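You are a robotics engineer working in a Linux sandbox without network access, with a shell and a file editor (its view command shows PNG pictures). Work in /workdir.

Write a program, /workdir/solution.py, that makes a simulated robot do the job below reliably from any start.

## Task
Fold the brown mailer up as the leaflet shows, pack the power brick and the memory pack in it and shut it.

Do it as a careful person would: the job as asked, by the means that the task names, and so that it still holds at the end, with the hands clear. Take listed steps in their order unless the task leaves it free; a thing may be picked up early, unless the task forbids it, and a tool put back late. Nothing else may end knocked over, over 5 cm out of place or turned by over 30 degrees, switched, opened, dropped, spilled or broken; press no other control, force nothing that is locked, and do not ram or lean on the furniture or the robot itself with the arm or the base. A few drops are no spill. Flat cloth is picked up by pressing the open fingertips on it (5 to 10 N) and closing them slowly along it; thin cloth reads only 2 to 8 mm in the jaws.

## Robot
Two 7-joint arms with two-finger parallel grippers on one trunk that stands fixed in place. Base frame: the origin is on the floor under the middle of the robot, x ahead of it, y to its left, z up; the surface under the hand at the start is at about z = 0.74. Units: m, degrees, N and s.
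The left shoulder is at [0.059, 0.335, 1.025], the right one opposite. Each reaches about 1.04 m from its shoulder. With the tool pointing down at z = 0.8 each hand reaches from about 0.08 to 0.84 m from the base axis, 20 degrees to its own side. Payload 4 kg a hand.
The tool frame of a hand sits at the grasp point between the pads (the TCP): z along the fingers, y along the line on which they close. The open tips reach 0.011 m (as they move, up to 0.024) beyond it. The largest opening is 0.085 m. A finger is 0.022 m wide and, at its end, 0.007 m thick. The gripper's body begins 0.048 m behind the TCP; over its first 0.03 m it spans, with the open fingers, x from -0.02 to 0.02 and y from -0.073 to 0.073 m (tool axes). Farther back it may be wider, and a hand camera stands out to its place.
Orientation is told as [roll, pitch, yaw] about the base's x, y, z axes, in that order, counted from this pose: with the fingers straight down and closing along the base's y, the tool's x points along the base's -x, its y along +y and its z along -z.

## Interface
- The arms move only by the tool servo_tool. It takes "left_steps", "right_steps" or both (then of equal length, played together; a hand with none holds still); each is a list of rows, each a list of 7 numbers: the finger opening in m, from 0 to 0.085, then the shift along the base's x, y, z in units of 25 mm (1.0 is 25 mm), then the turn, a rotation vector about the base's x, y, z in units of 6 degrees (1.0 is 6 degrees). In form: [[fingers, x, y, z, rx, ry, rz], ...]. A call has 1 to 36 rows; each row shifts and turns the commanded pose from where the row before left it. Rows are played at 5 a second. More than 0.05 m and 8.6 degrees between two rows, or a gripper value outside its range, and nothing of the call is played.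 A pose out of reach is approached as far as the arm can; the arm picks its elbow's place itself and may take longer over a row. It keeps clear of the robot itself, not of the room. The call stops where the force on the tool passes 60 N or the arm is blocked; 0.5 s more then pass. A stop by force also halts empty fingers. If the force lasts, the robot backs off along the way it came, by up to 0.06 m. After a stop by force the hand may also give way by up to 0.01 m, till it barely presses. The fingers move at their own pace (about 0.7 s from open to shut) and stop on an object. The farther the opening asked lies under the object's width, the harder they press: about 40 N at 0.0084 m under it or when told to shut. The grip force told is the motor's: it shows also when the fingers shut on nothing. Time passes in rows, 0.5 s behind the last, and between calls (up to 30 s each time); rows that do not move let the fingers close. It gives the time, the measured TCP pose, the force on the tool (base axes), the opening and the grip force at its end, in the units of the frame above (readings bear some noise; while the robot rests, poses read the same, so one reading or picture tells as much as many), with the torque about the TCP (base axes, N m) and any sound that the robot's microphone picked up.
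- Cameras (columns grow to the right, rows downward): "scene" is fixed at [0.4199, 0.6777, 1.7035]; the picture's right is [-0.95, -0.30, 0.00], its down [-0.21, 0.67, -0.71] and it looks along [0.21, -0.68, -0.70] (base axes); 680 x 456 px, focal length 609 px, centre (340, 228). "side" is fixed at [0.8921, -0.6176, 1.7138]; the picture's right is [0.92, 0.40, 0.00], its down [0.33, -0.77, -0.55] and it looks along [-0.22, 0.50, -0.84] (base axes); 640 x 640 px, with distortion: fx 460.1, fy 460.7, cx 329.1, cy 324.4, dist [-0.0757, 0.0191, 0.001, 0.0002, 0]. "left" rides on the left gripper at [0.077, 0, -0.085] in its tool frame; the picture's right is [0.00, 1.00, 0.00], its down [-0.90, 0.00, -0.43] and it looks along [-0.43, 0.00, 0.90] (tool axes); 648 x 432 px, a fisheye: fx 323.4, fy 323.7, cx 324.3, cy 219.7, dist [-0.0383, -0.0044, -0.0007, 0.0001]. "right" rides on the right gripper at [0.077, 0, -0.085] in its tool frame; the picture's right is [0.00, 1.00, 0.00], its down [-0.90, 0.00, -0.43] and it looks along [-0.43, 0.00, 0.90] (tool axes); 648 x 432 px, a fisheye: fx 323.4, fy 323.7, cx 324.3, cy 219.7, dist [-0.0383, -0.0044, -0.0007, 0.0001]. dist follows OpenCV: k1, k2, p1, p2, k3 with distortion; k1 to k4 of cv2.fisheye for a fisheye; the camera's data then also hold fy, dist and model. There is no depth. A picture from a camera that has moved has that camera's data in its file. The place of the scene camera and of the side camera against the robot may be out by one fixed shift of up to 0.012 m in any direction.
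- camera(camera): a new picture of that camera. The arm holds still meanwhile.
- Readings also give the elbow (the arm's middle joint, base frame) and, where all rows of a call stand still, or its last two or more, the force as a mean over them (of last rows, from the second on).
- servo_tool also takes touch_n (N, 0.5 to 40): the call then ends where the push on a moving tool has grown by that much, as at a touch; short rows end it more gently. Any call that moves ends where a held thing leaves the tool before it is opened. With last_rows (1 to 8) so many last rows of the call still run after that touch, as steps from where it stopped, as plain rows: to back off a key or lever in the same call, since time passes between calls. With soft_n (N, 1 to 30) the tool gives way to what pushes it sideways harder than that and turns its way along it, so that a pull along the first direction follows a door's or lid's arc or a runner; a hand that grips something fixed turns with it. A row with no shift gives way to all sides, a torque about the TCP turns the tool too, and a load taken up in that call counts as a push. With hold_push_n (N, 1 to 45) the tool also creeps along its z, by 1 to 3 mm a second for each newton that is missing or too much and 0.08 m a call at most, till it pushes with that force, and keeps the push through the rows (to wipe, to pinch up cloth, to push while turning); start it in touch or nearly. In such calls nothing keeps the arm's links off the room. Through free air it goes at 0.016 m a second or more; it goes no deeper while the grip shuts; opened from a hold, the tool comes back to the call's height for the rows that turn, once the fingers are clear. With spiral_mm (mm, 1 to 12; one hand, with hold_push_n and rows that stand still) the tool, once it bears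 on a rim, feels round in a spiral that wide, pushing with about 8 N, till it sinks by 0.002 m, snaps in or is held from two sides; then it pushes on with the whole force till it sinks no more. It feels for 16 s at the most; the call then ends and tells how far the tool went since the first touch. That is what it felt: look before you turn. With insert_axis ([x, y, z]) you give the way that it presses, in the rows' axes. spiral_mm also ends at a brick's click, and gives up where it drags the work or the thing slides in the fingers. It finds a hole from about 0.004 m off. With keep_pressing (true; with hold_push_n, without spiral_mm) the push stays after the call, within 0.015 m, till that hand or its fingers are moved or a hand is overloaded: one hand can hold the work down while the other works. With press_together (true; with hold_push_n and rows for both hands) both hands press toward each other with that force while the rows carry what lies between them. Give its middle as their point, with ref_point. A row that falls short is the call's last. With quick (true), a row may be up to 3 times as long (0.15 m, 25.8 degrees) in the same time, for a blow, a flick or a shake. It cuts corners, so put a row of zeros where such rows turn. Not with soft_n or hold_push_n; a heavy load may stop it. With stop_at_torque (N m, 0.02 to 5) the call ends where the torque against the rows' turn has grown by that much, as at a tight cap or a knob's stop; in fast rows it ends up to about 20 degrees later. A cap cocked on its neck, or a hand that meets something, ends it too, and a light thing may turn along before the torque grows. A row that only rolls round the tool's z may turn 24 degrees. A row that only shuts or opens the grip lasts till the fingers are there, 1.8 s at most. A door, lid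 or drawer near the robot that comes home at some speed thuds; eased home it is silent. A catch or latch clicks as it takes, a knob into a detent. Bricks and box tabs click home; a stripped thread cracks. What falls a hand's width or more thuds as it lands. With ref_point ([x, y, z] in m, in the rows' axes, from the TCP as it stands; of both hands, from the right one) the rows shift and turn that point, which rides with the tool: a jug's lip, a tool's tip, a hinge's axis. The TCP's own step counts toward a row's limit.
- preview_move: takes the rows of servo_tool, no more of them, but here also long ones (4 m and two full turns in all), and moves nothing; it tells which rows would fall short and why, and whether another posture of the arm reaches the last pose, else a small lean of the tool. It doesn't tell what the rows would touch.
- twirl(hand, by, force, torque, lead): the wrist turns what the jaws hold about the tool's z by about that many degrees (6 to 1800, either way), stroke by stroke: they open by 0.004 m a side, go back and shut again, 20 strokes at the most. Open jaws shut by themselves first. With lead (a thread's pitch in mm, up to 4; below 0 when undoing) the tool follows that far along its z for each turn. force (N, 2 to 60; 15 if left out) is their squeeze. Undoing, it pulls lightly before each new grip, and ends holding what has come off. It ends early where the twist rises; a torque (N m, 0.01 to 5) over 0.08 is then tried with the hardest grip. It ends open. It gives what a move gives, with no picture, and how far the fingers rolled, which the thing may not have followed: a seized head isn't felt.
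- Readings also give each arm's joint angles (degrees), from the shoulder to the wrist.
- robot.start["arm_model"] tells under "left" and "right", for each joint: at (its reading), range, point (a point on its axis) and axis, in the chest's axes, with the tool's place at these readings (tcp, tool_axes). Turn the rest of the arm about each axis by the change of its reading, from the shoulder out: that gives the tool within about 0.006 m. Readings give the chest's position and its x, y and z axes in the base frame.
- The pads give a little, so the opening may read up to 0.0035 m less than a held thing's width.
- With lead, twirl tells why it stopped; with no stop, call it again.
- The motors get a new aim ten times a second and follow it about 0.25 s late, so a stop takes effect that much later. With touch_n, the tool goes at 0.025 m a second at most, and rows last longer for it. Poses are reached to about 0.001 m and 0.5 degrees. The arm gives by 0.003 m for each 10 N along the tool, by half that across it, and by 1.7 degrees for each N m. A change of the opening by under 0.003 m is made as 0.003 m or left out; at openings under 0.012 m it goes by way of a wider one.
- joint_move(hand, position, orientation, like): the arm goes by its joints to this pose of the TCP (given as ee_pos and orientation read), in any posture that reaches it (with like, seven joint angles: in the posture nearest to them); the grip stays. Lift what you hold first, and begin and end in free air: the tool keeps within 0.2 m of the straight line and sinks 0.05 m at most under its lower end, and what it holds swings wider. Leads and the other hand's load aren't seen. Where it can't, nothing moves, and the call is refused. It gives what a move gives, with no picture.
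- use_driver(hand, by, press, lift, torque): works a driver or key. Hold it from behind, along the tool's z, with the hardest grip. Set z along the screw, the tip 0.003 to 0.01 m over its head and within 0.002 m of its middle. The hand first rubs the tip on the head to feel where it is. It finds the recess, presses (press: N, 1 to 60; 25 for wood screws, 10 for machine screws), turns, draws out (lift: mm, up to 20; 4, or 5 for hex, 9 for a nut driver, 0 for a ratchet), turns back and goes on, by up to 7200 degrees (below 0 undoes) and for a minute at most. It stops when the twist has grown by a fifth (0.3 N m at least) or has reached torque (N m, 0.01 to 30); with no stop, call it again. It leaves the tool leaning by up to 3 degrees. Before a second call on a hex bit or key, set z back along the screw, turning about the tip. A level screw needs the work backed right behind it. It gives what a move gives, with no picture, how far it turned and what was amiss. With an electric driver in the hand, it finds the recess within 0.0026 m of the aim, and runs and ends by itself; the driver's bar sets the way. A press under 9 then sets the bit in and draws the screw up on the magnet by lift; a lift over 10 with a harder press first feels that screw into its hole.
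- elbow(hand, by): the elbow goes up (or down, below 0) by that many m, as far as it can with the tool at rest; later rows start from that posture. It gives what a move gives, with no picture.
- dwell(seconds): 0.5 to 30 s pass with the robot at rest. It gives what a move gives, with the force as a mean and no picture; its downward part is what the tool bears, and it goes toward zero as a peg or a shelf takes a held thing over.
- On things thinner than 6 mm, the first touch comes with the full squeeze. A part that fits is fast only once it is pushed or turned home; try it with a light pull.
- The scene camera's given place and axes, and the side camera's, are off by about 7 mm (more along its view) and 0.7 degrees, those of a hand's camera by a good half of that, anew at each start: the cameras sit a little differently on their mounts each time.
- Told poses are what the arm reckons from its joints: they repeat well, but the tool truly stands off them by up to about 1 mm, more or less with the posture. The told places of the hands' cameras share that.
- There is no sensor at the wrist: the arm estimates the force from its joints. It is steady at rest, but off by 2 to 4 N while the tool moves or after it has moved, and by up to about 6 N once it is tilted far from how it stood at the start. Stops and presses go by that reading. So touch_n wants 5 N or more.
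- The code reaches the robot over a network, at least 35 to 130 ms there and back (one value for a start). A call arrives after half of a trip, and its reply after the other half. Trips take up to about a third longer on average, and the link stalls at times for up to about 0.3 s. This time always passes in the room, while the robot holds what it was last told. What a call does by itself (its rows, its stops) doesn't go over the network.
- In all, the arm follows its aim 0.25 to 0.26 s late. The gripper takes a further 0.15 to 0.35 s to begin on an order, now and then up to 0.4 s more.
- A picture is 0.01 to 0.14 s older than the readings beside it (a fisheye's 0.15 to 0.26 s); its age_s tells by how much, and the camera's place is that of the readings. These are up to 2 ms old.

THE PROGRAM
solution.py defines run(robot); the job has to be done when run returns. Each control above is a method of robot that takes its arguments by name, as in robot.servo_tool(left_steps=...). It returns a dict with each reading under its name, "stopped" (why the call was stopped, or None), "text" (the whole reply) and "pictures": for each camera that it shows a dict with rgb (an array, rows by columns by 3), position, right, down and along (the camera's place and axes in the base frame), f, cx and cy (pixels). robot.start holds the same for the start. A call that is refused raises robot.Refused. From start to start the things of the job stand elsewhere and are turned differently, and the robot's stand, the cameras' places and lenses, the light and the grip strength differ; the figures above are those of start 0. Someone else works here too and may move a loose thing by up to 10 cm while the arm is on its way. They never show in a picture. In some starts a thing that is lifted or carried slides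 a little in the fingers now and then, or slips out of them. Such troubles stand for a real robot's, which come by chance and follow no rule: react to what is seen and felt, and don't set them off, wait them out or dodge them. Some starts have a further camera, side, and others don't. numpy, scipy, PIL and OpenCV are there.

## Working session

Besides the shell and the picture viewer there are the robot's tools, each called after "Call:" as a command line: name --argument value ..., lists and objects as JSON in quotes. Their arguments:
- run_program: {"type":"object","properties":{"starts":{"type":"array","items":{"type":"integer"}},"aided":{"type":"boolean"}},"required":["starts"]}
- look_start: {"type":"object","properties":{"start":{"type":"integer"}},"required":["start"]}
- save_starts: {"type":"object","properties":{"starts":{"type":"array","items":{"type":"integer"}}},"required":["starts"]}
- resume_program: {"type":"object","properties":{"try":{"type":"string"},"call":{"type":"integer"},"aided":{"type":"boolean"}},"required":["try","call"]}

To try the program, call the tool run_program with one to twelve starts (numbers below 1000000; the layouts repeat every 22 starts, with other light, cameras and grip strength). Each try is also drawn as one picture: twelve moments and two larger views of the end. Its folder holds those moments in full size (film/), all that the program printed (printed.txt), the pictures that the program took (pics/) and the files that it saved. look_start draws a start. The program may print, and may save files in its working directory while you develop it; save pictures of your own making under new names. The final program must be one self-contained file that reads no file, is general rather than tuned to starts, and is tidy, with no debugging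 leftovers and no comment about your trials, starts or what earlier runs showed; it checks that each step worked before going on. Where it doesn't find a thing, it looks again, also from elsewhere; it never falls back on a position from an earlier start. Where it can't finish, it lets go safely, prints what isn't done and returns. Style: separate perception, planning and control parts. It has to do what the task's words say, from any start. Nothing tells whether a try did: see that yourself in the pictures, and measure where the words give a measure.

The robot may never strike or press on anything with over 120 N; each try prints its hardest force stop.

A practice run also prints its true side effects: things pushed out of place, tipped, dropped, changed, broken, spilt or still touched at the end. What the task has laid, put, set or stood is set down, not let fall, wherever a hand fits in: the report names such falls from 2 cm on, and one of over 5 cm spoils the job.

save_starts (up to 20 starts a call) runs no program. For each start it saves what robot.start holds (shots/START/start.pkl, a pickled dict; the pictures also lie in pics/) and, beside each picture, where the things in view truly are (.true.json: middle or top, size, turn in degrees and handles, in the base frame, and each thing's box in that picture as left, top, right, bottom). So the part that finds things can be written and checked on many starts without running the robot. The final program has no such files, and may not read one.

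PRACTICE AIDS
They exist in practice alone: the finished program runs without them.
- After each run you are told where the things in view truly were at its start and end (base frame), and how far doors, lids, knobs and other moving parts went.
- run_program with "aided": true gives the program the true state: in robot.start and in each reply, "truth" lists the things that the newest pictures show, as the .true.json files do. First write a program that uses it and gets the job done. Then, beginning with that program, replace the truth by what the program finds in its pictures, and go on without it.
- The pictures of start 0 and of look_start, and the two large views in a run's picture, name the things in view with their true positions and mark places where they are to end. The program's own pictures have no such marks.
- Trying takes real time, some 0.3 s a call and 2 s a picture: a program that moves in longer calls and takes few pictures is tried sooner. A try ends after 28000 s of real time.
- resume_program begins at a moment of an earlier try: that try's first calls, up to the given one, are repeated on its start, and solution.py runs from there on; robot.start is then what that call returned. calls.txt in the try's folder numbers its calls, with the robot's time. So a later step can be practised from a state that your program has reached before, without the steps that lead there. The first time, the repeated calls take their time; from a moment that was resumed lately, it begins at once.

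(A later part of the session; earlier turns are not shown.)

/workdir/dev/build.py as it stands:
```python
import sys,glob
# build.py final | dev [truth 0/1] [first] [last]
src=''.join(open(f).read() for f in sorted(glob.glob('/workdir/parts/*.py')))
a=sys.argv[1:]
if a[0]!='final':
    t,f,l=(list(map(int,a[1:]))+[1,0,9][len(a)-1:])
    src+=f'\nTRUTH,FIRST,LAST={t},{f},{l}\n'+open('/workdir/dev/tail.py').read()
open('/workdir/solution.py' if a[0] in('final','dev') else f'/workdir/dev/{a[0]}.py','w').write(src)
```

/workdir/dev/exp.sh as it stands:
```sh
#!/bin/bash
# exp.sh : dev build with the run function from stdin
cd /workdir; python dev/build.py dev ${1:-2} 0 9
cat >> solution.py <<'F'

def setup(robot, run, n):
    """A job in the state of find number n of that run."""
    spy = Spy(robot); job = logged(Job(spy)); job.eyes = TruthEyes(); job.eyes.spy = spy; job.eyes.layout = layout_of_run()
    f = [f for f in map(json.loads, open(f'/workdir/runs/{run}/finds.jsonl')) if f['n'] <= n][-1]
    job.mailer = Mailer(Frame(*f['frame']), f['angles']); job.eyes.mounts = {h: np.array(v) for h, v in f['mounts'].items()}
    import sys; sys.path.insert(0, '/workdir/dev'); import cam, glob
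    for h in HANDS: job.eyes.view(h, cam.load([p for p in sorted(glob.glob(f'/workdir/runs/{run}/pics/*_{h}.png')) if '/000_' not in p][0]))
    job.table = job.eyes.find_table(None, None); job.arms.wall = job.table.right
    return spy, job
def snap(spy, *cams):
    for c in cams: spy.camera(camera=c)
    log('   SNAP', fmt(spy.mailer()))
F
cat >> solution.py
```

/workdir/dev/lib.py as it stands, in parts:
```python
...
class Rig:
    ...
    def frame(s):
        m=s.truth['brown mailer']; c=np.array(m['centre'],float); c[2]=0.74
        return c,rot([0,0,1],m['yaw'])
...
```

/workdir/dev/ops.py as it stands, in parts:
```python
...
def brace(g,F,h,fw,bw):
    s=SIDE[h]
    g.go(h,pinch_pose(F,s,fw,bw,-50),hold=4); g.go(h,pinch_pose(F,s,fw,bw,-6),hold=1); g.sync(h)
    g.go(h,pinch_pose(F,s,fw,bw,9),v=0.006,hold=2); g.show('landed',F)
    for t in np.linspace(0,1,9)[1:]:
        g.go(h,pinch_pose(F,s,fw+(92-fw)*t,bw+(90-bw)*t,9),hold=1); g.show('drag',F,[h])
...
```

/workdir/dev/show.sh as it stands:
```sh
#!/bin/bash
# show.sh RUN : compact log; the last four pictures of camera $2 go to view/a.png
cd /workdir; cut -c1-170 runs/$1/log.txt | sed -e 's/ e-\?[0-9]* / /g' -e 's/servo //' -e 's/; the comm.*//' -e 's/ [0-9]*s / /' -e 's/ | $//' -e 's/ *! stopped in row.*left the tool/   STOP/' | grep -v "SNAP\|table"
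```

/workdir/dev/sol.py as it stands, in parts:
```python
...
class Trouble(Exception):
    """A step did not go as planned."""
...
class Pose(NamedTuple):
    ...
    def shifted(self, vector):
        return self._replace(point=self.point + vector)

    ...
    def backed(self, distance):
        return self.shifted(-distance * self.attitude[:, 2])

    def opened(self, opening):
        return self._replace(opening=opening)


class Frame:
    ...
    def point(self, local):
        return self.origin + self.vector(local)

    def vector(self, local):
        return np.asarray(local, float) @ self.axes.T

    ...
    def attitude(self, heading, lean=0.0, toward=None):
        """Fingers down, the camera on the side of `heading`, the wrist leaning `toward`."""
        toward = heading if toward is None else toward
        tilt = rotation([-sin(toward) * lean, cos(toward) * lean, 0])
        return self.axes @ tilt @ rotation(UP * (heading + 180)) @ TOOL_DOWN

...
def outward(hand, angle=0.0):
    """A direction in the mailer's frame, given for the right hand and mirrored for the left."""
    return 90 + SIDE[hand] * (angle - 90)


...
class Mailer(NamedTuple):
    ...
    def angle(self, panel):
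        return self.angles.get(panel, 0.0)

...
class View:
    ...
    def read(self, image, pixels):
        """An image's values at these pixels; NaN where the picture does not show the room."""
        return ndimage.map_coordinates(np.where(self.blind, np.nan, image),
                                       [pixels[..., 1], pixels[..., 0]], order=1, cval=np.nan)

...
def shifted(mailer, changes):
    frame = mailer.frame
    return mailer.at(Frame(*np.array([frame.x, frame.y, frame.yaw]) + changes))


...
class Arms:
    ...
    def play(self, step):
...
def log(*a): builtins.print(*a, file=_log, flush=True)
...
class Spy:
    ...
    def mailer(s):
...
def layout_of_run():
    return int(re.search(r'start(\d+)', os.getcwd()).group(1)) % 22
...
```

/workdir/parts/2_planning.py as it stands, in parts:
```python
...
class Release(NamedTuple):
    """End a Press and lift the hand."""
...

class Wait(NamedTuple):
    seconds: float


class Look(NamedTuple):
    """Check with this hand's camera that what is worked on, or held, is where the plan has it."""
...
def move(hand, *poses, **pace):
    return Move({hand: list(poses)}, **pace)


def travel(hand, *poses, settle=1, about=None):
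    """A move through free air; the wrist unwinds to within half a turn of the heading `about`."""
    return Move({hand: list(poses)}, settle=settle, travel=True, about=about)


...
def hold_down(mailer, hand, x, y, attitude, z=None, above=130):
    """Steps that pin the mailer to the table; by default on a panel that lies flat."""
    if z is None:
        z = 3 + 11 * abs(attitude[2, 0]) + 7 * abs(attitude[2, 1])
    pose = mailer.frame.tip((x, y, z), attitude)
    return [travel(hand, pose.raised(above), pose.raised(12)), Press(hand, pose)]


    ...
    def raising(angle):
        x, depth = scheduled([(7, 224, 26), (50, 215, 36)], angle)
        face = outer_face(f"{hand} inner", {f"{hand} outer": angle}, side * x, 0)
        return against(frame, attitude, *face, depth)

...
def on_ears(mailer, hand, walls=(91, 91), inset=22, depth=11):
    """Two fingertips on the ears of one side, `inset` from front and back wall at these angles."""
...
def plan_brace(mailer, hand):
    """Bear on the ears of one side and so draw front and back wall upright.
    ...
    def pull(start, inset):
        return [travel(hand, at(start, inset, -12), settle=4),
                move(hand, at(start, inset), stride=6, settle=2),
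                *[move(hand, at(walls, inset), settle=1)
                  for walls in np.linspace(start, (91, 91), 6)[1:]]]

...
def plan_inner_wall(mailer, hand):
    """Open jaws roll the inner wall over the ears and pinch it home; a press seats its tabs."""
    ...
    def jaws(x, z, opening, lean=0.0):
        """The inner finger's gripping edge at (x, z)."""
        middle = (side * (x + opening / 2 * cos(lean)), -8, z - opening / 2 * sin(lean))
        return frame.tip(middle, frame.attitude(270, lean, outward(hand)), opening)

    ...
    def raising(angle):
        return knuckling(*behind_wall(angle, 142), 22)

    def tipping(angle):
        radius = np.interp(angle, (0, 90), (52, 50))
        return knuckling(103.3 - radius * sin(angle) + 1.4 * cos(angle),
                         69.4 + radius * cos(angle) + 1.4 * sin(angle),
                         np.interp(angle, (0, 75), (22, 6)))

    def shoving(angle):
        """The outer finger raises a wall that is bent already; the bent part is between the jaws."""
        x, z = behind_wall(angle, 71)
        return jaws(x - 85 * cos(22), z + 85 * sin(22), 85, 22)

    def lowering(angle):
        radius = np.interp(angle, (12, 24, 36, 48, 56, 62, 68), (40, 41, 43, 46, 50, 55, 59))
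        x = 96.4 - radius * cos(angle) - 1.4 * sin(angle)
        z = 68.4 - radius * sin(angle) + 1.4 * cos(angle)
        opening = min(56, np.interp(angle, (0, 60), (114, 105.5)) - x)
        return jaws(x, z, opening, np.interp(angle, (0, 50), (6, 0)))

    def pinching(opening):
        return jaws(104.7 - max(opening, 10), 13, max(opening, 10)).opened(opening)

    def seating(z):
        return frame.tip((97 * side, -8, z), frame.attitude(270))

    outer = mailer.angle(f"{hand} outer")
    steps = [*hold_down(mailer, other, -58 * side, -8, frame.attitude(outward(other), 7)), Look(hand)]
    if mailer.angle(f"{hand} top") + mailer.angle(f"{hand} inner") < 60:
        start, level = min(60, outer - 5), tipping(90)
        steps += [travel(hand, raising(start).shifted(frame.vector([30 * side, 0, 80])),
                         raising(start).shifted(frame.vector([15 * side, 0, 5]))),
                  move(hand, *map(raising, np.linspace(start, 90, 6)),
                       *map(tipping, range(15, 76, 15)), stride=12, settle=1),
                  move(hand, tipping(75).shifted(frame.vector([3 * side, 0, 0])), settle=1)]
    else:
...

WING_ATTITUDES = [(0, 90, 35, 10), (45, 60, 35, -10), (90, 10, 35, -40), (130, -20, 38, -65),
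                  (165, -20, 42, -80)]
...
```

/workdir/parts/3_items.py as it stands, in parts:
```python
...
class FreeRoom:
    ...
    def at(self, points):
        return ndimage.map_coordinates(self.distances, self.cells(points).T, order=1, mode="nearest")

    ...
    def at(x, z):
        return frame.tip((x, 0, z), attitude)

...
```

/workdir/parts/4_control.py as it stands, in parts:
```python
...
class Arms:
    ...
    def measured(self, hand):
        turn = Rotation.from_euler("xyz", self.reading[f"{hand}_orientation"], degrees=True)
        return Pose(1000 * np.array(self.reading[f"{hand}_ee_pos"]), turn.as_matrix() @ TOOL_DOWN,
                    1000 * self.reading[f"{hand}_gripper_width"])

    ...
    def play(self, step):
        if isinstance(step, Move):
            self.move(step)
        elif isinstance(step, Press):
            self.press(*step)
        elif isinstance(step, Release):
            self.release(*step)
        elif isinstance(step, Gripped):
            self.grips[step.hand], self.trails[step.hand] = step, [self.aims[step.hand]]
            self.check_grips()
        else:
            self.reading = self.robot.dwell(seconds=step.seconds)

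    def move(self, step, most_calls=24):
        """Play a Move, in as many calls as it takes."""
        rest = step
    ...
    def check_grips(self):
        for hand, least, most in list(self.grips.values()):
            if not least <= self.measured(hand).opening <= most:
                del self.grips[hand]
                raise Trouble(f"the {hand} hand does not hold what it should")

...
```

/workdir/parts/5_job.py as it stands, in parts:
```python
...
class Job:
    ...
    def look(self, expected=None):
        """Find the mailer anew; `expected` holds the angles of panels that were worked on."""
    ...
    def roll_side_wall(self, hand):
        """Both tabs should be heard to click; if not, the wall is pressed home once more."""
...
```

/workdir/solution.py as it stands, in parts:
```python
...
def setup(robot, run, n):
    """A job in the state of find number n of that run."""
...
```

Call:
resume_program --try "070_start20" --call 226 --aided true

```text
start 20: the program ran to its end; ended at 634 s after 62 calls; force stops 0; side effects: mailer left front ear is still touched; mailer left back ear is still touched; mailer right inner is still touched; mailer lid is still touched; mailer left dust is still touched; mailer right side is still touched; picture: runs/074_start20/film.png
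truly, at the start (base frame, m): brown mailer middle [0.601, -0.011, 0.741], turned -99.0 degrees; power brick middle [0.654, 0.311, 0.752], turned 150.0 degrees; brown mailer inside top [0.605, -0.012, 0.743], turned -99.0 degrees; memory pack middle [0.761, -0.362, 0.749], turned -40.0 degrees; brown mailer left front ear middle [0.527, 0.129, 0.741], turned to -0.0 degrees (shut 90.0, open 0.0); brown mailer right front ear middle [0.489, -0.123, 0.741], turned to -0.0 degrees (shut 90.0, open 0.0); brown mailer left inner wall middle [0.633, 0.198, 0.741], turned to 0.0 degrees (shut 90.0, open 0.0); brown mailer left wall top middle [0.628, 0.161, 0.741], turned to 0.0 degrees (shut 90.0, open 0.0); brown mailer left outer wall middle [0.622, 0.124, 0.741], turned to 0.0 degrees (shut 90.0, open 0.0); brown mailer right wall top middle [0.575, -0.184, 0.741], turned to 0.0 degrees (shut 90.0, open 0.0); brown mailer right outer wall middle [0.58, -0.147, 0.741], turned to 0.0 degrees (shut 90.0, open 0.0); brown mailer right inner wall middle [0.569, -0.221, 0.741], turned to 0.0 degrees (shut 90.0, open 0.0); brown mailer front wall middle [0.507, 0.003, 0.741], turned to 0.0 degrees (shut 90.0, open 0.0); brown mailer left back ear middle [0.713, 0.1, 0.741], turned to 0.0 degrees (shut 90.0, open 0.0); brown mailer right back ear middle [0.675, -0.152, 0.741], turned to 0.0 degrees (shut 90.0, open 0.0); brown mailer back wall middle [0.696, -0.026, 0.741], turned to -0.0 degrees (shut 90.0, open 0.0)
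truly, at the end (base frame, m): brown mailer middle [0.552, 0.031, 0.741], turned -91.0 degrees; power brick middle [0.774, 0.355, 0.752], turned -133.0 degrees; brown mailer inside top [0.556, 0.031, 0.743], turned -91.0 degrees; memory pack middle [0.761, -0.362, 0.749], turned -40.0 degrees; brown mailer right inner wall middle [0.551, -0.052, 0.778], turned to 56.9 degrees (shut 90.0, open 0.0); brown mailer right outer wall middle [0.55, -0.073, 0.776], turned to 89.5 degrees (shut 90.0, open 0.0); brown mailer right front ear middle [0.516, -0.069, 0.775], turned to 89.5 degrees (shut 90.0, open 0.0); brown mailer right wall top middle [0.55, -0.069, 0.809], turned to 98.6 degrees (shut 90.0, open 0.0); brown mailer right back ear middle [0.585, -0.07, 0.775], turned to 89.5 degrees (shut 90.0, open 0.0); brown mailer left front ear middle [0.518, 0.133, 0.775], turned to 87.2 degrees (shut 90.0, open 0.0); brown mailer left back ear middle [0.588, 0.132, 0.775], turned to 87.0 degrees (shut 90.0, open 0.0); brown mailer left wall top middle [0.554, 0.185, 0.792], turned to 1.2 degrees (shut 90.0, open 0.0); brown mailer left outer wall middle [0.554, 0.159, 0.765], turned to 44.5 degrees (shut 90.0, open 0.0); brown mailer left inner wall middle [0.554, 0.211, 0.819], turned to 1.2 degrees (shut 90.0, open 0.0); brown mailer left lid wing middle [0.621, 0.148, 0.87], turned to -1.0 degrees (shut 90.0, open 0.0); brown mailer front wall middle [0.489, 0.032, 0.775], turned to 88.4 degrees (shut 90.0, open 0.0)
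truly, parts that move: brown mailer left front ear turns from 90 (shut) to 0 (open) degrees: -0 at the start, -0 to 89.1 on the way, 87.2 at the end; brown mailer right front ear turns from 90 (shut) to 0 (open) degrees: -0 at the start, -0 to 98 on the way, 89.5 at the end; brown mailer left inner wall turns from 90 (shut) to 0 (open) degrees: 0 at the start, 0 to 1.3 on the way, 1.2 at the end; brown mailer left wall top turns from 90 (shut) to 0 (open) degrees: 0 at the start, 0 to 1.3 on the way, 1.2 at the end; brown mailer left outer wall turns from 90 (shut) to 0 (open) degrees: 0 at the start, 0 to 45 on the way, 44.5 at the end; brown mailer right wall top turns from 90 (shut) to 0 (open) degrees: 0 at the start, 0 to 98.6 on the way, 98.6 at the end; brown mailer right outer wall turns from 90 (shut) to 0 (open) degrees: 0 at the start, 0 to 91.8 on the way, 89.5 at the end; brown mailer right inner wall turns from 90 (shut) to 0 (open) degrees: 0 at the start, 0 to 56.9 on the way, 56.9 at the end
```

```bash
cd /workdir; dev/show.sh 074_start20 | sed -n '/dwell/,$p' | tail -n +9
```

```text
[16] L2(-102,3,65) f[-1,0,13] g74 | front=92
[17] L2(-102,3,65) f[-1,1,14] g70
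[18] L2(-102,1,64) f[-2,-1,14] g65 | (551.7,31.0,-91.0) lid=-6 LBE=89
   ANG {'front': None, 'back': None, 'lid': None, 'RFE': 90.0, 'RBE': 90.0, 'RO': 90.3, 'RT': 55.4, 'RI': 20.1} [[-0.0, 61.0, 69.0]]
[22] L5(-102,-1,66) f[1,1,1] g54 | LFE=88 LBE=88 RT=56
   STOP
[23] L3(-102,-0,68) f[2,2,3] g63 | RT=55
   ANG {'front': None, 'back': None, 'lid': None, 'RFE': 90.0, 'RBE': 90.0, 'RO': 90.3, 'RT': 55.1, 'RI': 20.0} [[-0.0, 61.0, 69.0]]
[27] R4(87,-9,68) f[3,-1,2] g56 | RT=64 RI=28
   ANG {'front': None, 'back': None, 'lid': None, 'RFE': 90.0, 'RBE': 90.1, 'RO': 90.4, 'RT': 64.4, 'RI': 28.0} [[-0.0, 61.0, 69.0]]
[31] R3(84,-8,61) f[3,0,2] g57 | (551.7,31.3,-91.0) RT=70 RI=31
   ANG {'front': None, 'back': None, 'lid': None, 'RFE': 90.0, 'RBE': 90.0, 'RO': 90.4, 'RT': 70.7, 'RI': 31.4} [[0.0, 61.0, 69.0]]
[35] R3(83,-9,52) f[2,0,1] g53 | (551.6,31.3,-90.8) front=84 RT=77 RI=37
   ANG {'front': 83.5, 'back': None, 'lid': None, 'RFE': 90.0, 'RBE': 90.0, 'RO': 90.3, 'RT': 77.2, 'RI': 36.7} [[0.0, 61.0, 69.0]]
[39] R3(83,-9,45) f[1,-1,2] g48 | (551.6,31.0,-90.8) LO=44 RT=82 RI=42
   ANG {'front': 83.8, 'back': None, 'lid': None, 'RFE': 89.9, 'RBE': 89.9, 'RO': 90.3, 'RT': 82.5, 'RI': 42.1} [[0.0, 61.0, 69.0]]
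[43] L2(-102,0,65) f[2,2,8] g65 | front=88 LFE=87 LBE=87 RT=87 RI=38
   ANG {'front': 88.0, 'back': None, 'lid': None, 'RFE': 89.6, 'RBE': 89.6, 'RO': 90.0, 'RT': 86.7, 'RI': 37.8} [[0.0, 61.0, 69.0]]
[47] R3(85,-9,36) f[0,0,0] g42 | RFE=89 RBE=89 RO=89 RT=98
   ANG {'front': 88.4, 'back': None, 'lid': None, 'RFE': 89.4, 'RBE': 89.4, 'RO': 88.6, 'RT': 98.0, 'RI': 37.6} [[0.0, 61.0, 69.0]]
[51] R3(86,-9,29) f[2,0,2] g39 | RFE=90 RBE=90 RI=45
   ANG {'front': 88.4, 'back': None, 'lid': None, 'RFE': 89.5, 'RBE': 89.5, 'RO': 89.0, 'RT': 98.3, 'RI': 44.8} [[0.0, 61.0, 69.0]]
[55] R3(86,-9,22) f[2,-1,2] g37 | RI=50
   ANG {'front': 88.4, 'back': None, 'lid': None, 'RFE': 89.5, 'RBE': 89.5, 'RO': 89.3, 'RT': 98.5, 'RI': 50.3} [[0.0, 61.0, 69.0]]
[59] R3(88,-9,17) f[3,-1,3] g33 | RT=99 RI=57
   ANG {'front': 88.4, 'back': None, 'lid': None, 'RFE': 89.5, 'RBE': 89.5, 'RO': 89.5, 'RT': 98.6, 'RI': 56.9} [[0.0, 61.0, 69.0]]
```

```bash
cd /workdir; NB=1 dev/exp.sh 2 <<'E'
def run(robot):
    k = layout_of_run(); name, n = {17: ('070_start17', 268), 20: ('070_start20', 252)}[k]
    spy, job = setup(robot, name, n)
    steps = plan_inner_wall(job.mailer, 'right')
    i = [j for j, s in enumerate(steps) if isinstance(s, Move) and 'right' in s.paths and s.paths['right'][0].opening == 76][0]
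    for s in steps[i:]: job.arms.play(s)
    job.look({'right outer': 90, 'right top': 92, 'right inner': 87, 'front': 90, 'back': 90})
    try: job.roll_side_wall('right')
    except Exception: log(traceback.format_exc())
E
```

```text
(no output)
```

Call:
resume_program --try "070_start17" --call 268 --aided true

```text
start 17: the program ran to its end; ended at 937 s after 123 calls; force stops 1, the hardest at 65 N; side effects: mailer right inner is still touched; picture: runs/075_start17/film.png
truly, at the start (base frame, m): brown mailer middle [0.517, 0.004, 0.741], turned -100.0 degrees; power brick middle [0.593, 0.294, 0.752], turned -24.0 degrees; brown mailer inside top [0.521, 0.004, 0.743], turned -100.0 degrees; memory pack middle [0.592, -0.272, 0.749], turned -140.0 degrees; brown mailer right wall top middle [0.488, -0.168, 0.741], turned to 0.0 degrees (shut 90.0, open 0.0); brown mailer right inner wall middle [0.481, -0.204, 0.741], turned to 0.0 degrees (shut 90.0, open 0.0); brown mailer right outer wall middle [0.494, -0.131, 0.741], turned to 0.0 degrees (shut 90.0, open 0.0); brown mailer right back ear middle [0.589, -0.137, 0.741], turned to 0.0 degrees (shut 90.0, open 0.0); brown mailer right front ear middle [0.403, -0.105, 0.741], turned to -0.0 degrees (shut 90.0, open 0.0); brown mailer left wall top middle [0.547, 0.177, 0.741], turned to 0.0 degrees (shut 90.0, open 0.0); brown mailer left outer wall middle [0.541, 0.14, 0.741], turned to 0.0 degrees (shut 90.0, open 0.0); brown mailer left inner wall middle [0.553, 0.213, 0.741], turned to 0.0 degrees (shut 90.0, open 0.0); brown mailer left front ear middle [0.446, 0.146, 0.741], turned to -0.0 degrees (shut 90.0, open 0.0); brown mailer right lid wing middle [0.685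, -0.144, 0.741], turned to 0.0 degrees (shut 90.0, open 0.0); brown mailer back wall middle [0.612, -0.012, 0.741], turned to -0.0 degrees (shut 90.0, open 0.0); brown mailer left back ear middle [0.632, 0.114, 0.741], turned to 0.0 degrees (shut 90.0, open 0.0)
truly, at the end (base frame, m): brown mailer middle [0.592, -0.283, 0.831], turned 110.0 degrees; power brick middle [0.727, 0.395, 0.752], turned 50.0 degrees; brown mailer inside top [0.588, -0.284, 0.831], turned 110.0 degrees; memory pack middle [0.524, -0.412, 0.749], turned -76.0 degrees; brown mailer right inner wall middle [0.528, -0.168, 0.985], turned to 41.5 degrees (shut 90.0, open 0.0); brown mailer right wall top middle [0.542, -0.17, 0.952], turned to -10.2 degrees (shut 90.0, open 0.0); brown mailer right outer wall middle [0.554, -0.189, 0.923], turned to 16.6 degrees (shut 90.0, open 0.0); brown mailer right front ear middle [0.595, -0.234, 0.938], turned to 86.1 degrees (shut 90.0, open 0.0); brown mailer right back ear middle [0.508, -0.236, 0.903], turned to 87.6 degrees (shut 90.0, open 0.0); brown mailer right lid wing middle [0.423, -0.276, 0.94], turned to -0.0 degrees (shut 90.0, open 0.0); brown mailer front wall middle [0.648, -0.305, 0.88], turned to 75.1 degrees (shut 90.0, open 0.0); brown mailer back wall middle [0.514, -0.304, 0.823], turned to 66.0 degrees (shut 90.0, open 0.0); brown mailer lid middle [0.454, -0.362, 0.867], turned to -0.5 degrees (shut 90.0, open 0.0); brown mailer tuck flap middle [0.397, -0.418, 0.909], turned to 0.9 degrees (shut 90.0, open 0.0); brown mailer left front ear middle [0.65, -0.388, 0.807], turned to 74.8 degrees (shut 90.0, open 0.0); brown mailer left back ear middle [0.562, -0.39, 0.772], turned to 72.2 degrees (shut 90.0, open 0.0)
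truly, parts that move: brown mailer right wall top turns from 90 (shut) to 0 (open) degrees: 0 at the start, -21.1 to 76.8 on the way, -10.2 at the end; brown mailer right inner wall turns from 90 (shut) to 0 (open) degrees: 0 at the start, 0 to 111 on the way, 41.5 at the end; brown mailer right outer wall turns from 90 (shut) to 0 (open) degrees: 0 at the start, -0.1 to 93.5 on the way, 16.6 at the end; brown mailer right back ear turns from 90 (shut) to 0 (open) degrees: 0 at the start, 0 to 149.4 on the way, 87.6 at the end; brown mailer right front ear turns from 90 (shut) to 0 (open) degrees: -0 at the start, -0 to 107.8 on the way, 86.1 at the end; brown mailer left wall top turns from 90 (shut) to 0 (open) degrees: 0 at the start, 0 to 1.3 on the way, 0.6 at the end; brown mailer left outer wall turns from 90 (shut) to 0 (open) degrees: 0 at the start, 0 to 45.2 on the way, 23.5 at the end; brown mailer left inner wall turns from 90 (shut) to 0 (open) degrees: 0 at the start, 0 to 1.3 on the way, 0.7 at the end
Trying again: stopped in row 3 (right hand): the force on the tool passed its limit at 65 N (the readings are from after the stop); the commanded pose is now the measured one
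```

```bash
cd /workdir; dev/show.sh 075_start17
```

```text
[1] R6(102,-9,23) f[0,3,-1] g77 | (552.1,35.7,-89.4) front=91 LFE=88 LBE=87 LO=43 RFE=90 RBE=89 RO=87 RT=61 RI=86
[2] R3(102,-10,139) f[0,0,-2] g76 | (552.4,35.9,-89.0) front=92 RFE=88 RBE=86 RT=43 RI=61
[3] R5(99,-9,135) f[2,-1,0] g0 | (552.3,35.7,-89.4) back=86
[4] R3(99,-10,76) f[-1,0,0] g0 | (552.0,35.7,-89.0) RO=51 RT=47 RI=67
[5] R8(94,-9,70) f[4,-5,22] g0 | RBE=90 RO=53 RT=46 RI=73
[6] R2(98,-9,131) f[1,2,-2] g0 | (552.4,35.9,-89.0) RBE=86 RT=43 RI=61
[7] L3(-100,-1,80) f[-1,1,-2] g63 | (552.0,35.7,-89.0) LFE=86 LBE=85 RFE=87 RO=52
[8] L4(-100,-0,190) f[-1,1,0] g63 | (551.9,35.8,-89.0) front=79
[9] L23(-230,-11,265) f[-2,-1,-1] g0 | (552.3,35.6,-89.5) back=76
[10] R36(230,-17,264) f[0,1,-1] g0 | (552.0,35.7,-89.0)
[11] R4(230,-18,270) f[-1,1,-2] g0
  look (552.0,35.7,-89.0) front=79 back=76 LFE=86 LBE=85 LO=43 RFE=87 RBE=86 RO=52 RT=43 RI=61 q0.96 ERR [+0.2 +0.0 -0.5] LBE-3 RT+9 RI-9
== plan_inner_wall {'hand': 'right'} {'left': (None, 61), 'right': (None, 84)}
[14] L22(-58,-8,16) f[-2,0,1] g0 | (552.3,35.7,-89.4)
[15] L6(-58,-8,4) f[-5,-5,15] g0
[16] L4(-58,-8,3) f[-4,-3,25] g0
[17] L3(-58,-8,3) f[-3,-2,24] g0
  unmoved True 0.84 [-0.0 +0.0 -0.1]
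[19] R36(129,-7,103) f[-1,1,-3] g85 | (552.2,35.6,-89.5)
[20] R4(128,-8,103) f[0,2,-2] g85
[21] R13(66,-8,68) f[2,1,0] g85 | front=78 RFE=89 RBE=89 RO=88
[22] R4(80,-8,66) f[2,0,-1] g56 | RO=87
[23] L4(-39,-9,24) f[-3,-1,-1] g0 | (552.8,53.2,-90.0) back=75 LO=42 RFE=87 RBE=86 RO=71 RT=44 RI=62
[24] L3(-41,-9,104) f[-2,0,0] g0 | (553.3,53.1,-90.1) RBE=85 RO=70
[25] L3(-84,-1,122) f[-2,1,2] g82 | (553.0,53.3,-90.0)
[26] L5(-83,-0,83) f[-1,2,1] g81
[27] L6(-83,-0,60) f[-1,1,1] g81 | (553.1,53.3,-90.0) RI=63
[28] L2(-83,-1,59) f[-1,1,0] g75
[29] L2(-83,-2,58) f[-1,1,-1] g68
[30] L2(-83,-2,58) f[-1,2,-1] g61
[31] L2(-83,-2,56) f[-1,2,-1] g55
[32] L2(-83,-3,55) f[-1,3,-1] g49
[33] dwell
[34] L4(-83,-2,81) f[-1,-2,-2] g49 | (553.0,53.3,-90.0)
[35] L5(-83,-3,81) f[-1,-1,1] g85
[36] L6(-83,-3,59) f[-1,-1,0] g85 | (553.1,53.3,-90.0)
[37] L2(-83,-3,59) f[-1,-1,0] g85
[38] L2(-84,-3,58) f[-2,-1,-1] g78
[39] L2(-83,-3,58) f[-2,-1,-1] g73
[40] L2(-83,-3,56) f[-2,-1,-1] g68
[41] L2(-83,-2,56) f[-2,-1,-1] g63
[42] L5(-83,-3,68) f[-2,1,-1] g63 | (553.0,53.3,-90.0)
[43] R9(89,-8,67) f[-4,-6,32] g51 | (554.3,50.3,-90.0) RBE=101 RO=81 RT=14 RI=93
[44] L2(-86,-4,61) f[-2,0,2] g63
[45] R6(78,-8,59) f[-10,-6,53] g44 | (555.0,44.7,-89.0) LFE=82 LBE=84 RFE=108 RBE=127 RO=94 RI=107
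[46] R3(80,-8,61) f[1,1,3] g41 | (557.0,47.0,-88.0) LBE=83 RFE=106 RBE=126 RO=93 RT=-2 RI=108
   ! stopped in row 3 (right hand): the force on the tool passed its limit at 65 N (the readings are from after the stop)
>>> Trying again: stopped in row 3 (right hand): the force on the tool passed its limit at 65 N (the readings are from after the stop)
[47] L4(-88,-3,61) f[-2,1,1] g63 | (556.3,48.0,-88.0) RFE=104 RBE=125 RI=109
[48] L5(-88,-3,151) f[-3,0,0] g63 | (556.3,48.6,-88.5) back=84 RFE=103 RBE=124
[49] R4(83,-9,60) f[1,1,-2] g52 | (555.6,49.6,-88.7) back=76 RFE=88 RBE=88 RO=86 RT=28 RI=85
[50] R5(102,-11,150) f[0,1,-2] g51 | (556.1,61.6,-89.0) RFE=87 RBE=86 RO=53 RT=20 RI=64
[51] L23(-233,-28,270) f[-3,0,0] g0 | (556.4,61.6,-89.3) back=75
[52] R36(229,-37,261) f[-1,1,-1] g0 | (556.3,61.7,-89.0)
[53] R4(228,-38,267) f[1,0,-2] g0
  look (556.3,61.7,-89.0) front=78 back=75 LFE=82 LBE=83 LO=42 RFE=87 RBE=86 RO=53 RT=20 RI=64 q0.96 ERR [-0.8 +1.1 -0.3] RO-3 RT+18 RI-15
== plan_carry {'goal': (550, 35, -90)} {'left': (None, 97), 'right': ([-8, 15, -41, 101, 25, 50, -42], 49)}
[56] joint R0(228,-38,266) f[-1,1,-2] g0
[57] R20(-2,-84,102) f[0,1,0] g45 | (556.4,61.6,-89.3)
[58] R5(-1,-65,21) f[1,0,-1] g45
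[59] R5(-1,-65,19) f[1,0,-1] g3 | (556.8,61.4,-89.5)
[60] R8(-1,-65,20) f[3,2,-1] g3 | (551.6,33.6,-89.7) back=73 tilt1
[61] R1(-1,-65,19) f[2,3,-1] g3 | (551.4,33.8,-89.8)
[62] R4(-1,-66,21) f[2,3,-1] g45
[63] R3(-0,-83,103) f[1,1,-1] g45
[64] R2(-1,-99,176) f[1,0,-2] g45 | (551.5,33.8,-90.0)
[65] L4(-260,-25,269) f[-2,-2,1] g0 | (551.3,33.8,-89.8)
[66] R25(199,-25,270) f[2,-1,0] g0 | (551.5,33.6,-90.0)
  look (551.5,33.6,-90.0) front=78 back=73 LFE=82 LBE=83 LO=42 RFE=87 RBE=86 RO=53 RT=20 RI=64 q0.94 ERR [-1.0 +0.9 -0.2] RFE+3 RBE+4 RO-3 RT+18 RI-14
== plan_inner_wall {'hand': 'right'} {'left': (None, 61), 'right': (None, 98)}
[69] L21(-58,-9,17) f[0,1,0] g0 | (551.4,33.8,-89.8)
[70] L6(-58,-8,3) f[-2,-2,14] g0
[71] L4(-58,-8,3) f[-2,-3,26] g0 | (551.6,33.8,-89.8)
[72] L3(-58,-8,3) f[-1,0,25] g0
  unmoved True 0.86 [-1.1 +0.7 -0.4]
[74] R36(129,-12,102) f[1,0,-1] g85 | RT=19
[75] R4(129,-11,103) f[1,1,-1] g85 | (551.8,33.8,-90.0)
[76] R14(65,-10,69) f[4,1,-2] g85 | RFE=89 RBE=90 RO=89
[77] R4(84,-10,67) f[7,0,-2] g67 | RFE=87 RBE=86 RO=78 RT=-21 RI=111
[78] L4(-40,-8,23) f[-1,0,0] g0 | (551.4,52.0,-89.8) RFE=86 RO=64 RI=103 tilt2
[79] L3(-40,-9,103) f[-2,2,0] g0 | (551.6,52.3,-89.7) RO=63
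[80] L3(-84,3,122) f[0,0,2] g85 | (551.7,52.3,-90.0)
[81] L5(-82,2,83) f[0,0,1] g85 | (551.7,52.7,-90.0)
[82] L6(-83,3,61) f[-1,2,1] g85 | (551.6,53.0,-89.8)
[83] L2(-83,2,60) f[-1,2,0] g78
[84] L2(-83,1,58) f[-1,2,1] g70
[85] L2(-83,1,58) f[-1,2,1] g63
[86] L2(-83,-1,56) f[-1,3,0] g56
[87] L2(-83,-1,55) f[-1,3,0] g48 | RO=62
[88] dwell
[89] L4(-83,-1,81) f[-1,0,0] g48 | (551.7,53.0,-90.0)
[90] L5(-83,-1,81) f[-2,-1,2] g85 | (551.6,53.1,-89.8)
[91] L6(-82,-1,58) f[-2,0,3] g85 | (551.6,53.4,-89.7)
[92] L2(-82,-1,58) f[-2,0,3] g85
[93] L2(-82,-1,57) f[-1,0,3] g78
[94] L2(-82,-1,56) f[-1,0,2] g73
[95] L2(-82,-1,55) f[-2,0,1] g67
[96] L2(-82,-1,55) f[-2,-1,1] g62
[97] L5(-82,-1,66) f[-1,1,-1] g62 | (551.6,53.3,-89.7)
[98] R9(85,-10,57) f[1,-1,17] g67 | (552.6,36.3,-89.7) front=77 LFE=72 LBE=76 LO=41 RBE=121 RO=78 RT=4
[99] L2(-99,-3,60) f[0,0,2] g62 | LFE=71 LBE=75 LO=40
[100] R6(74,-10,49) f[-10,-1,33] g65 | LBE=72 LO=25 RFE=89 RBE=145 RO=87 RT=-3 RI=109
[101] R3(74,-9,48) f[-12,-3,41] g65 | (552.8,36.2,-90.0) back=85 LO=22 RBE=147 RO=88 RT=-4 RI=110
[102] R13(74,-9,47) f[-14,-1,39] g65 | (553.6,26.0,-89.8) front=76 back=87 LFE=56 LBE=56 LO=9 RBE=149
[103] R6(96,-9,51) f[2,0,0] g76 | (556.3,48.0,-90.8) LFE=69 LBE=71 LO=22 RFE=87 RBE=88 RO=65 RT=3 RI=72
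   ! right hand out of reach, approached as far as the arm can: row 1 (row 1: the arm can't take that pose from this posture; short by 0.0 m and 3.0 degrees)
[104] R3(130,-12,110) f[2,1,-2] g76 | (554.6,48.1,-91.4) RO=53 RT=5 RI=65
[105] R5(160,-12,107) f[2,0,-2] g3 | (551.6,81.4,-90.3) back=74 LFE=70 LO=23 RFE=86 RO=41 RT=-4 RI=52 tilt1
[106] R2(175,-12,76) f[1,1,1] g3 | (555.4,112.6,-90.3) RO=14 RT=5 RI=71
[107] R8(178,-13,58) f[2,0,4] g3 | (554.8,115.8,-90.0) RT=7 RI=83
[108] R2(165,-11,130) f[2,1,-2] g3 | (552.8,103.0,-90.0) LO=24 RO=24 RI=57 tilt9
[109] L3(-33,-3,80) f[-2,1,0] g62
[110] L4(-33,-4,190) f[-1,1,1] g62 | (552.7,103.3,-89.9)
[111] L23(-191,-23,269) f[-1,-1,1] g0 | (552.7,102.3,-89.9) RO=25 RI=56
[112] R36(139,20,266) f[-2,-1,-2] g3 | (602.6,-287.4,112.5) front=75 back=69 LFE=75 LBE=72 RO=18 RT=-11 RI=40 tilt44
[113] R3(136,21,270) f[-2,-2,-3] g3 | (592.5,-289.1,107.5) back=68 RT=-10 RI=41 tilt46
  look (592.5,-289.1,107.5) front=75 back=68 LFE=75 LBE=72 LO=24 RFE=86 RBE=88 RO=18 RT=-10 RI=41 NONE (6, np.float64(0.10849056603773585), 21775)
[116] L5(541,-238,286) f[3,2,1] g0 | (593.2,-289.0,108.5)
[118] L6(572,-125,270) f[1,0,1] g0
[119] R4(135,19,270) f[0,-1,-1] g3 | (591.7,-289.2,108.5)
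[120] R7(153,33,285) f[0,0,0] g3 | (766.0,-400.2,127.5) back=66 RO=15 RT=-12 RI=36 tilt61
[122] L4(693,-235,269) f[3,0,2] g0
[123] R8(135,19,271) f[-1,-2,-1] g3 | (593.9,-288.3,109.5) RO=17 RT=-10 RI=42 tilt47
  look (593.9,-288.3,109.5) front=75 back=66 LFE=75 LBE=72 LO=24 RFE=86 RBE=88 RO=17 RT=-10 RI=42 NONE (6, np.float64(0.09523809523809523), 19123)
Traceback (most recent call last):
  File "solution.py", line 2316, in run
    try: job.roll_side_wall('right')
         ~~~~~~~~~~~~~~~~~~^^^^^^^^^
  File "solution.py", line 2113, in roll_side_wall
    self.fold(plan, self.bring_to_work, expected, least)
    ~~~~~~~~~^^^^^^^^^^^^^^^^^^^^^^^^^^^^^^^^^^^^^^^^^^^
  File "solution.py", line 2041, in fold
    self.work_on_mailer(plan, expected)
    ~~~~~~~~~~~~~~~~~~~^^^^^^^^^^^^^^^^
  File "solution.py", line 2015, in work_on_mailer
    self.look(expected)
    ~~~~~~~~~^^^^^^^^^^
  File "solution.py", line 1943, in look
    raise Trouble("the mailer is not to be seen")
<run_path>.Trouble: the mailer is not to be seen
```

```bash
cd /workdir; python - <<'E'
p='parts/2_planning.py'; s=open(p).read()
a=s.index('''    outer = mailer.angle(f"{hand} outer")
    steps = [*hold_down(mailer, other, -58''')
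b=s.index('''WING_ATTITUDES = ''')
s=s[:a]+'''    def brace(depth):
        """Front and back wall need play while the top of the side wall passes between them."""
        return [move(other, on_ears(mailer, other, depth=depth), stride=5, settle=2)] * leaning

    outer = mailer.angle(f"{hand} outer")
    leaning = min(mailer.angle("front"), mailer.angle("back")) < 85
    holding = hold_down(mailer, other, -58 * side, -8, frame.attitude(outward(other), 7))
    if mailer.angle(f"{hand} top") + mailer.angle(f"{hand} inner") < 60:
        start = min(60, outer - 5)
        steps = [*holding, Look(hand),
                 travel(hand, raising(start).shifted(frame.vector([30 * side, 0, 80])),
                        raising(start).shifted(frame.vector([15 * side, 0, 5]))),
                 move(hand, *map(raising, np.linspace(start, 90, 6)),
                      *map(tipping, range(15, 76, 15)), stride=12, settle=1),
                 move(hand, tipping(75).shifted(frame.vector([3 * side, 0, 0])), settle=1),
                 *[Release(other, 100), *plan_brace(mailer, other)] * leaning, *brace(-1),
                 move(hand, tipping(90), *map(lowering, (12, 24, 36)), stride=6, settle=1)]
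    else:
        start = outer - 6
        steps = [*(plan_brace(mailer, other) if leaning else [*holding, Look(hand)]), *brace(3),
                 travel(hand, shoving(start).backed(110), shoving(start).backed(60), settle=3),
                 move(hand, *map(shoving, np.linspace(start, 90, 7)), stride=10, settle=1),
                 move(hand, jaws(53, 76, 56, 20), settle=3),
                 move(hand, *map(lowering, (12, 24, 36)), stride=6, settle=1)]
    clear = pinching(0).opened(76)
    return steps + [
        *brace(6), move(hand, *map(lowering, (48, 56, 62)), stride=6),
        move(hand, lowering(68), stride=6, settle=1),
        move(hand, *[pinching(opening) for opening in np.repeat((26, 21, 16, 11, 0), 2)], settle=3),
        move(hand, clear, settle=5), move(hand, clear.backed(140)),
        travel(hand, seating(160), settle=4), travel(hand, seating(76)),
        move(hand, seating(62), seating(56), stride=5, settle=3), move(hand, seating(130)),
        Release(other, 130)]


'''+s[b:]
s=s.replace('''                move(hand, at(start, inset), stride=6, settle=2),
''','''                move(hand, at(start, inset), stride=6, settle=2), Landed(hand),
''')
s=s.replace('''class Wait(NamedTuple):''','''class Landed(NamedTuple):
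    """Check that the card has stopped the hand above its aim."""

    hand: str


class Wait(NamedTuple):''')
open(p,'w').write(s)
p='parts/4_control.py'; s=open(p).read()
s=s.replace('''            self.check_grips()
        else:
            self.reading = self.robot.dwell''','''            self.check_grips()
        elif isinstance(step, Landed):
            if self.measured(step.hand).point[2] < self.aims[step.hand].point[2] + 3:
                raise Trouble(f"the {step.hand} hand did not land on the card")
        else:
            self.reading = self.robot.dwell''')
open(p,'w').write(s)
E
grep -h "L6(-10" runs/070_start*/log.txt | cut -c1-100 | head -20
```

```text
[252] 658s servo L6(-100,9,69) f[1,0,13] g87 e223 | LFE=89 LBE=91 RFE=97 RBE=100 RO=91 RI=25
[262] 676s servo L6(-101,1,66) f[0,-3,12] g87 e221 | LFE=88 LBE=88 RI=21
[410] 1041s servo L6(-108,-14,67) f[-1,-2,13] g0 e407 | 
[430] 1101s servo L6(-109,-16,67) f[-1,-2,13] g0 e414 | LI=87
[226] 578s servo L6(-100,10,69) f[0,5,13] g87 e187 | RFE=98 RBE=101 RO=91
[236] 595s servo L6(-100,1,67) f[-3,2,13] g87 e186 | LFE=88 LBE=89
[372] 926s servo L6(-108,-16,67) f[-2,-1,14] g0 e377 | 
[391] 981s servo L6(-109,-15,67) f[-2,-1,13] g0 e382 | 
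[245] 638s servo L6(-101,9,69) f[-3,3,14] g87 e187 | RFE=99 RBE=101 RO=91
[255] 656s servo L6(-101,2,66) f[-2,-1,15] g87 e189 | RI=20
[397] 974s servo L6(-109,-14,68) f[-1,-6,17] g0 e397 | (547.3,61.2,-86.6)
[416] 1030s servo L6(-109,-14,68) f[-2,-4,14] g0 e402 | 
[415] 1056s servo L6(-107,-16,67) f[0,-2,13] g0 e401 | 
[435] 1114s servo L6(-107,-16,68) f[0,-2,12] g0 e405 | 
[229] 596s servo L6(-102,10,69) f[2,3,13] g87 e188 | LFE=90 LBE=88 RFE=98 RO=91 RI=24
[239] 612s servo L6(-102,1,66) f[1,1,12] g87 e188 | LBE=88
[231] 620s servo L6(-100,12,69) f[2,2,10] g87 e189 | LBE=90 RFE=98 RO=91
[241] 638s servo L6(-100,4,66) f[0,-2,11] g87 e188 | LFE=86 LBE=89
[375] 978s servo L6(-109,-14,67) f[2,-2,14] g0 e371 | 
[394] 1036s servo L6(-109,-14,67) f[2,-2,12] g0 e375 | 
```

```bash
cd /workdir; dev/exp.sh 2 <<'E'
def run(robot):
    k = layout_of_run(); name, n = {17: ('070_start17', 268), 20: ('070_start20', 252)}[k]
    spy, job = setup(robot, name, n)
    steps = plan_inner_wall(job.mailer, 'right')
    i = [j for j, s in enumerate(steps) if isinstance(s, Move) and 'right' in s.paths and s.paths['right'][0].opening == 76][0]
    for s in steps[i:]: job.arms.play(s)
    job.look({'right outer': 90, 'right top': 92, 'right inner': 87, 'front': 90, 'back': 90})
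    try: job.roll_side_wall('right')
    except Exception: log(traceback.format_exc())
E
```

```text
(no output)
```

Call:
resume_program --try "070_start17" --call 268 --aided true

```text
start 17: the program ran to its end; ended at 702 s after 13 calls; force stops 0; side effects: none; picture: runs/076_start17/film.png
truly, at the start (base frame, m): brown mailer middle [0.517, 0.004, 0.741], turned -100.0 degrees; power brick middle [0.593, 0.294, 0.752], turned -24.0 degrees; brown mailer inside top [0.521, 0.004, 0.743], turned -100.0 degrees; memory pack middle [0.592, -0.272, 0.749], turned -140.0 degrees; brown mailer right wall top middle [0.488, -0.168, 0.741], turned to 0.0 degrees (shut 90.0, open 0.0); brown mailer right inner wall middle [0.481, -0.204, 0.741], turned to 0.0 degrees (shut 90.0, open 0.0); brown mailer right outer wall middle [0.494, -0.131, 0.741], turned to 0.0 degrees (shut 90.0, open 0.0); brown mailer right back ear middle [0.589, -0.137, 0.741], turned to 0.0 degrees (shut 90.0, open 0.0); brown mailer right front ear middle [0.403, -0.105, 0.741], turned to -0.0 degrees (shut 90.0, open 0.0); brown mailer left wall top middle [0.547, 0.177, 0.741], turned to 0.0 degrees (shut 90.0, open 0.0); brown mailer left outer wall middle [0.541, 0.14, 0.741], turned to 0.0 degrees (shut 90.0, open 0.0); brown mailer left inner wall middle [0.553, 0.213, 0.741], turned to 0.0 degrees (shut 90.0, open 0.0); brown mailer left front ear middle [0.446, 0.146, 0.741], turned to -0.0 degrees (shut 90.0, open 0.0); brown mailer right lid wing middle [0.685, -0.144, 0.741], turned to 0.0 degrees (shut 90.0, open 0.0); brown mailer back wall middle [0.612, -0.012, 0.741], turned to -0.0 degrees (shut 90.0, open 0.0); brown mailer left back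 ear middle [0.632, 0.114, 0.741], turned to 0.0 degrees (shut 90.0, open 0.0)
truly, at the end (base frame, m): brown mailer middle [0.552, 0.036, 0.741], turned -89.0 degrees; power brick middle [0.727, 0.395, 0.752], turned 50.0 degrees; brown mailer inside top [0.556, 0.036, 0.743], turned -89.0 degrees; memory pack middle [0.716, -0.355, 0.749], turned -47.0 degrees; brown mailer left inner wall middle [0.55, 0.217, 0.816], turned to 1.2 degrees (shut 90.0, open 0.0); brown mailer left lid wing middle [0.645, 0.154, 0.866], turned to -0.9 degrees (shut 90.0, open 0.0); brown mailer right lid wing middle [0.647, -0.081, 0.866], turned to -0.0 degrees (shut 90.0, open 0.0); brown mailer right inner wall middle [0.554, -0.08, 0.815], turned to 60.9 degrees (shut 90.0, open 0.0); brown mailer right wall top middle [0.554, -0.11, 0.798], turned to 43.1 degrees (shut 90.0, open 0.0); brown mailer left wall top middle [0.55, 0.191, 0.79], turned to 1.1 degrees (shut 90.0, open 0.0); brown mailer tuck flap middle [0.668, 0.037, 0.953], turned to 1.1 degrees (shut 90.0, open 0.0); brown mailer left front ear middle [0.51, 0.137, 0.779], turned to 86.5 degrees (shut 90.0, open 0.0); brown mailer left outer wall middle [0.551, 0.164, 0.765], turned to 43.0 degrees (shut 90.0, open 0.0); brown mailer right front ear middle [0.512, -0.066, 0.779], turned to 86.6 degrees (shut 90.0, open 0.0); brown mailer right outer wall middle [0.554, -0.089, 0.768], turned to 50.8 degrees (shut 90.0, open 0.0); brown mailer left back ear middle [0.594, 0.138, 0.78], turned to 85.3 degrees (shut 90.0, open 0.0)
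truly, parts that move: brown mailer right wall top turns from 90 (shut) to 0 (open) degrees: 0 at the start, 0 to 69.2 on the way, 43.1 at the end; brown mailer right inner wall turns from 90 (shut) to 0 (open) degrees: 0 at the start, 0 to 110.9 on the way, 60.9 at the end; brown mailer right outer wall turns from 90 (shut) to 0 (open) degrees: 0 at the start, 0 to 90 on the way, 50.8 at the end; brown mailer right back ear turns from 90 (shut) to 0 (open) degrees: 0 at the start, 0 to 90.3 on the way, 85.8 at the end; brown mailer right front ear turns from 90 (shut) to 0 (open) degrees: -0 at the start, -0 to 89.6 on the way, 86.6 at the end; brown mailer left wall top turns from 90 (shut) to 0 (open) degrees: 0 at the start, 0 to 1.1 on the way, 1.1 at the end; brown mailer left outer wall turns from 90 (shut) to 0 (open) degrees: 0 at the start, 0 to 43 on the way, 43 at the end; brown mailer left inner wall turns from 90 (shut) to 0 (open) degrees: 0 at the start, 0 to 1.2 on the way, 1.2 at the end
```

```bash
cd /workdir; dev/show.sh 076_start17 | tail -n +11 | head -90
```

```text
[11] R4(231,-18,269) f[0,1,-1] g0
  look (552.0,35.7,-89.0) front=79 back=76 LFE=86 LBE=85 LO=43 RFE=87 RBE=86 RO=51 RT=43 RI=61 q0.96 ERR [-0.1 +0.6 -0.5] RT+9 RI-9
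Traceback (most recent call last):
  File "solution.py", line 2328, in run
    try: job.roll_side_wall('right')
         ~~~~~~~~~~~~~~~~~~^^^^^^^^^
  File "solution.py", line 2125, in roll_side_wall
    self.fold(plan, self.bring_to_work, expected, least)
    ~~~~~~~~~^^^^^^^^^^^^^^^^^^^^^^^^^^^^^^^^^^^^^^^^^^^
  File "solution.py", line 2053, in fold
    self.work_on_mailer(plan, expected)
    ~~~~~~~~~~~~~~~~~~~^^^^^^^^^^^^^^^^
  File "solution.py", line 2025, in work_on_mailer
    self.carry_out(plan, self.mailer, self.check_mailer)
    ~~~~~~~~~~~~~~^^^^^^^^^^^^^^^^^^^^^^^^^^^^^^^^^^^^^^
  File "solution.py", line 2290, in g
    {h: (None if q is None else np.round(q).astype(int).tolist(), round(m)) for h, (q, m) in job.postures_for(plan(a[0])).items()})
                                                                                                              ~~~~^^^^^^
  File "solution.py", line 1420, in plan_inner_wall
    steps = [*(plan_brace(mailer, other) if leaning else [*holding, Look(hand)]), *brace(3),
                                                                                   ~~~~~^^^
  File "solution.py", line 1403, in brace
    return [move(other, on_ears(mailer, other, depth=depth), stride=5, settle=2)] * leaning
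           ~~~~~~~~~~~~~~~~~~~~~~~~~~~~~~~~~~~~~~~~~~~~~~~~~~~~~~~~~~~~~~~~~~~~~~~^~~~~~~~~
TypeError: can't multiply sequence by non-int of type 'numpy.bool'
```

```bash
cd /workdir; python - <<'E'
p='parts/2_planning.py'; s=open(p).read()
s=s.replace('''        return [move(other, on_ears(mailer, other, depth=depth), stride=5, settle=2)] * leaning
''','''        pose = on_ears(mailer, other, depth=depth)
        return [move(other, pose, stride=5, settle=2)] if leaning else []
''')
s=s.replace('''                 *[Release(other, 100), *plan_brace(mailer, other)] * leaning, *brace(-1),
''','''                 *([Release(other, 100), *plan_brace(mailer, other)] if leaning else []), *brace(-1),
''')
open(p,'w').write(s)
E
dev/exp.sh 2 <<'E'
def run(robot):
    k = layout_of_run(); name, n = {17: ('070_start17', 268), 20: ('070_start20', 252)}[k]
    spy, job = setup(robot, name, n)
    steps = plan_inner_wall(job.mailer, 'right')
    i = [j for j, s in enumerate(steps) if isinstance(s, Move) and 'right' in s.paths and s.paths['right'][0].opening == 76][0]
    for s in steps[i:]: job.arms.play(s)
    job.look({'right outer': 90, 'right top': 92, 'right inner': 87, 'front': 90, 'back': 90})
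    try: job.roll_side_wall('right')
    except Exception: log(traceback.format_exc())
E
```

```text
(no output)
```

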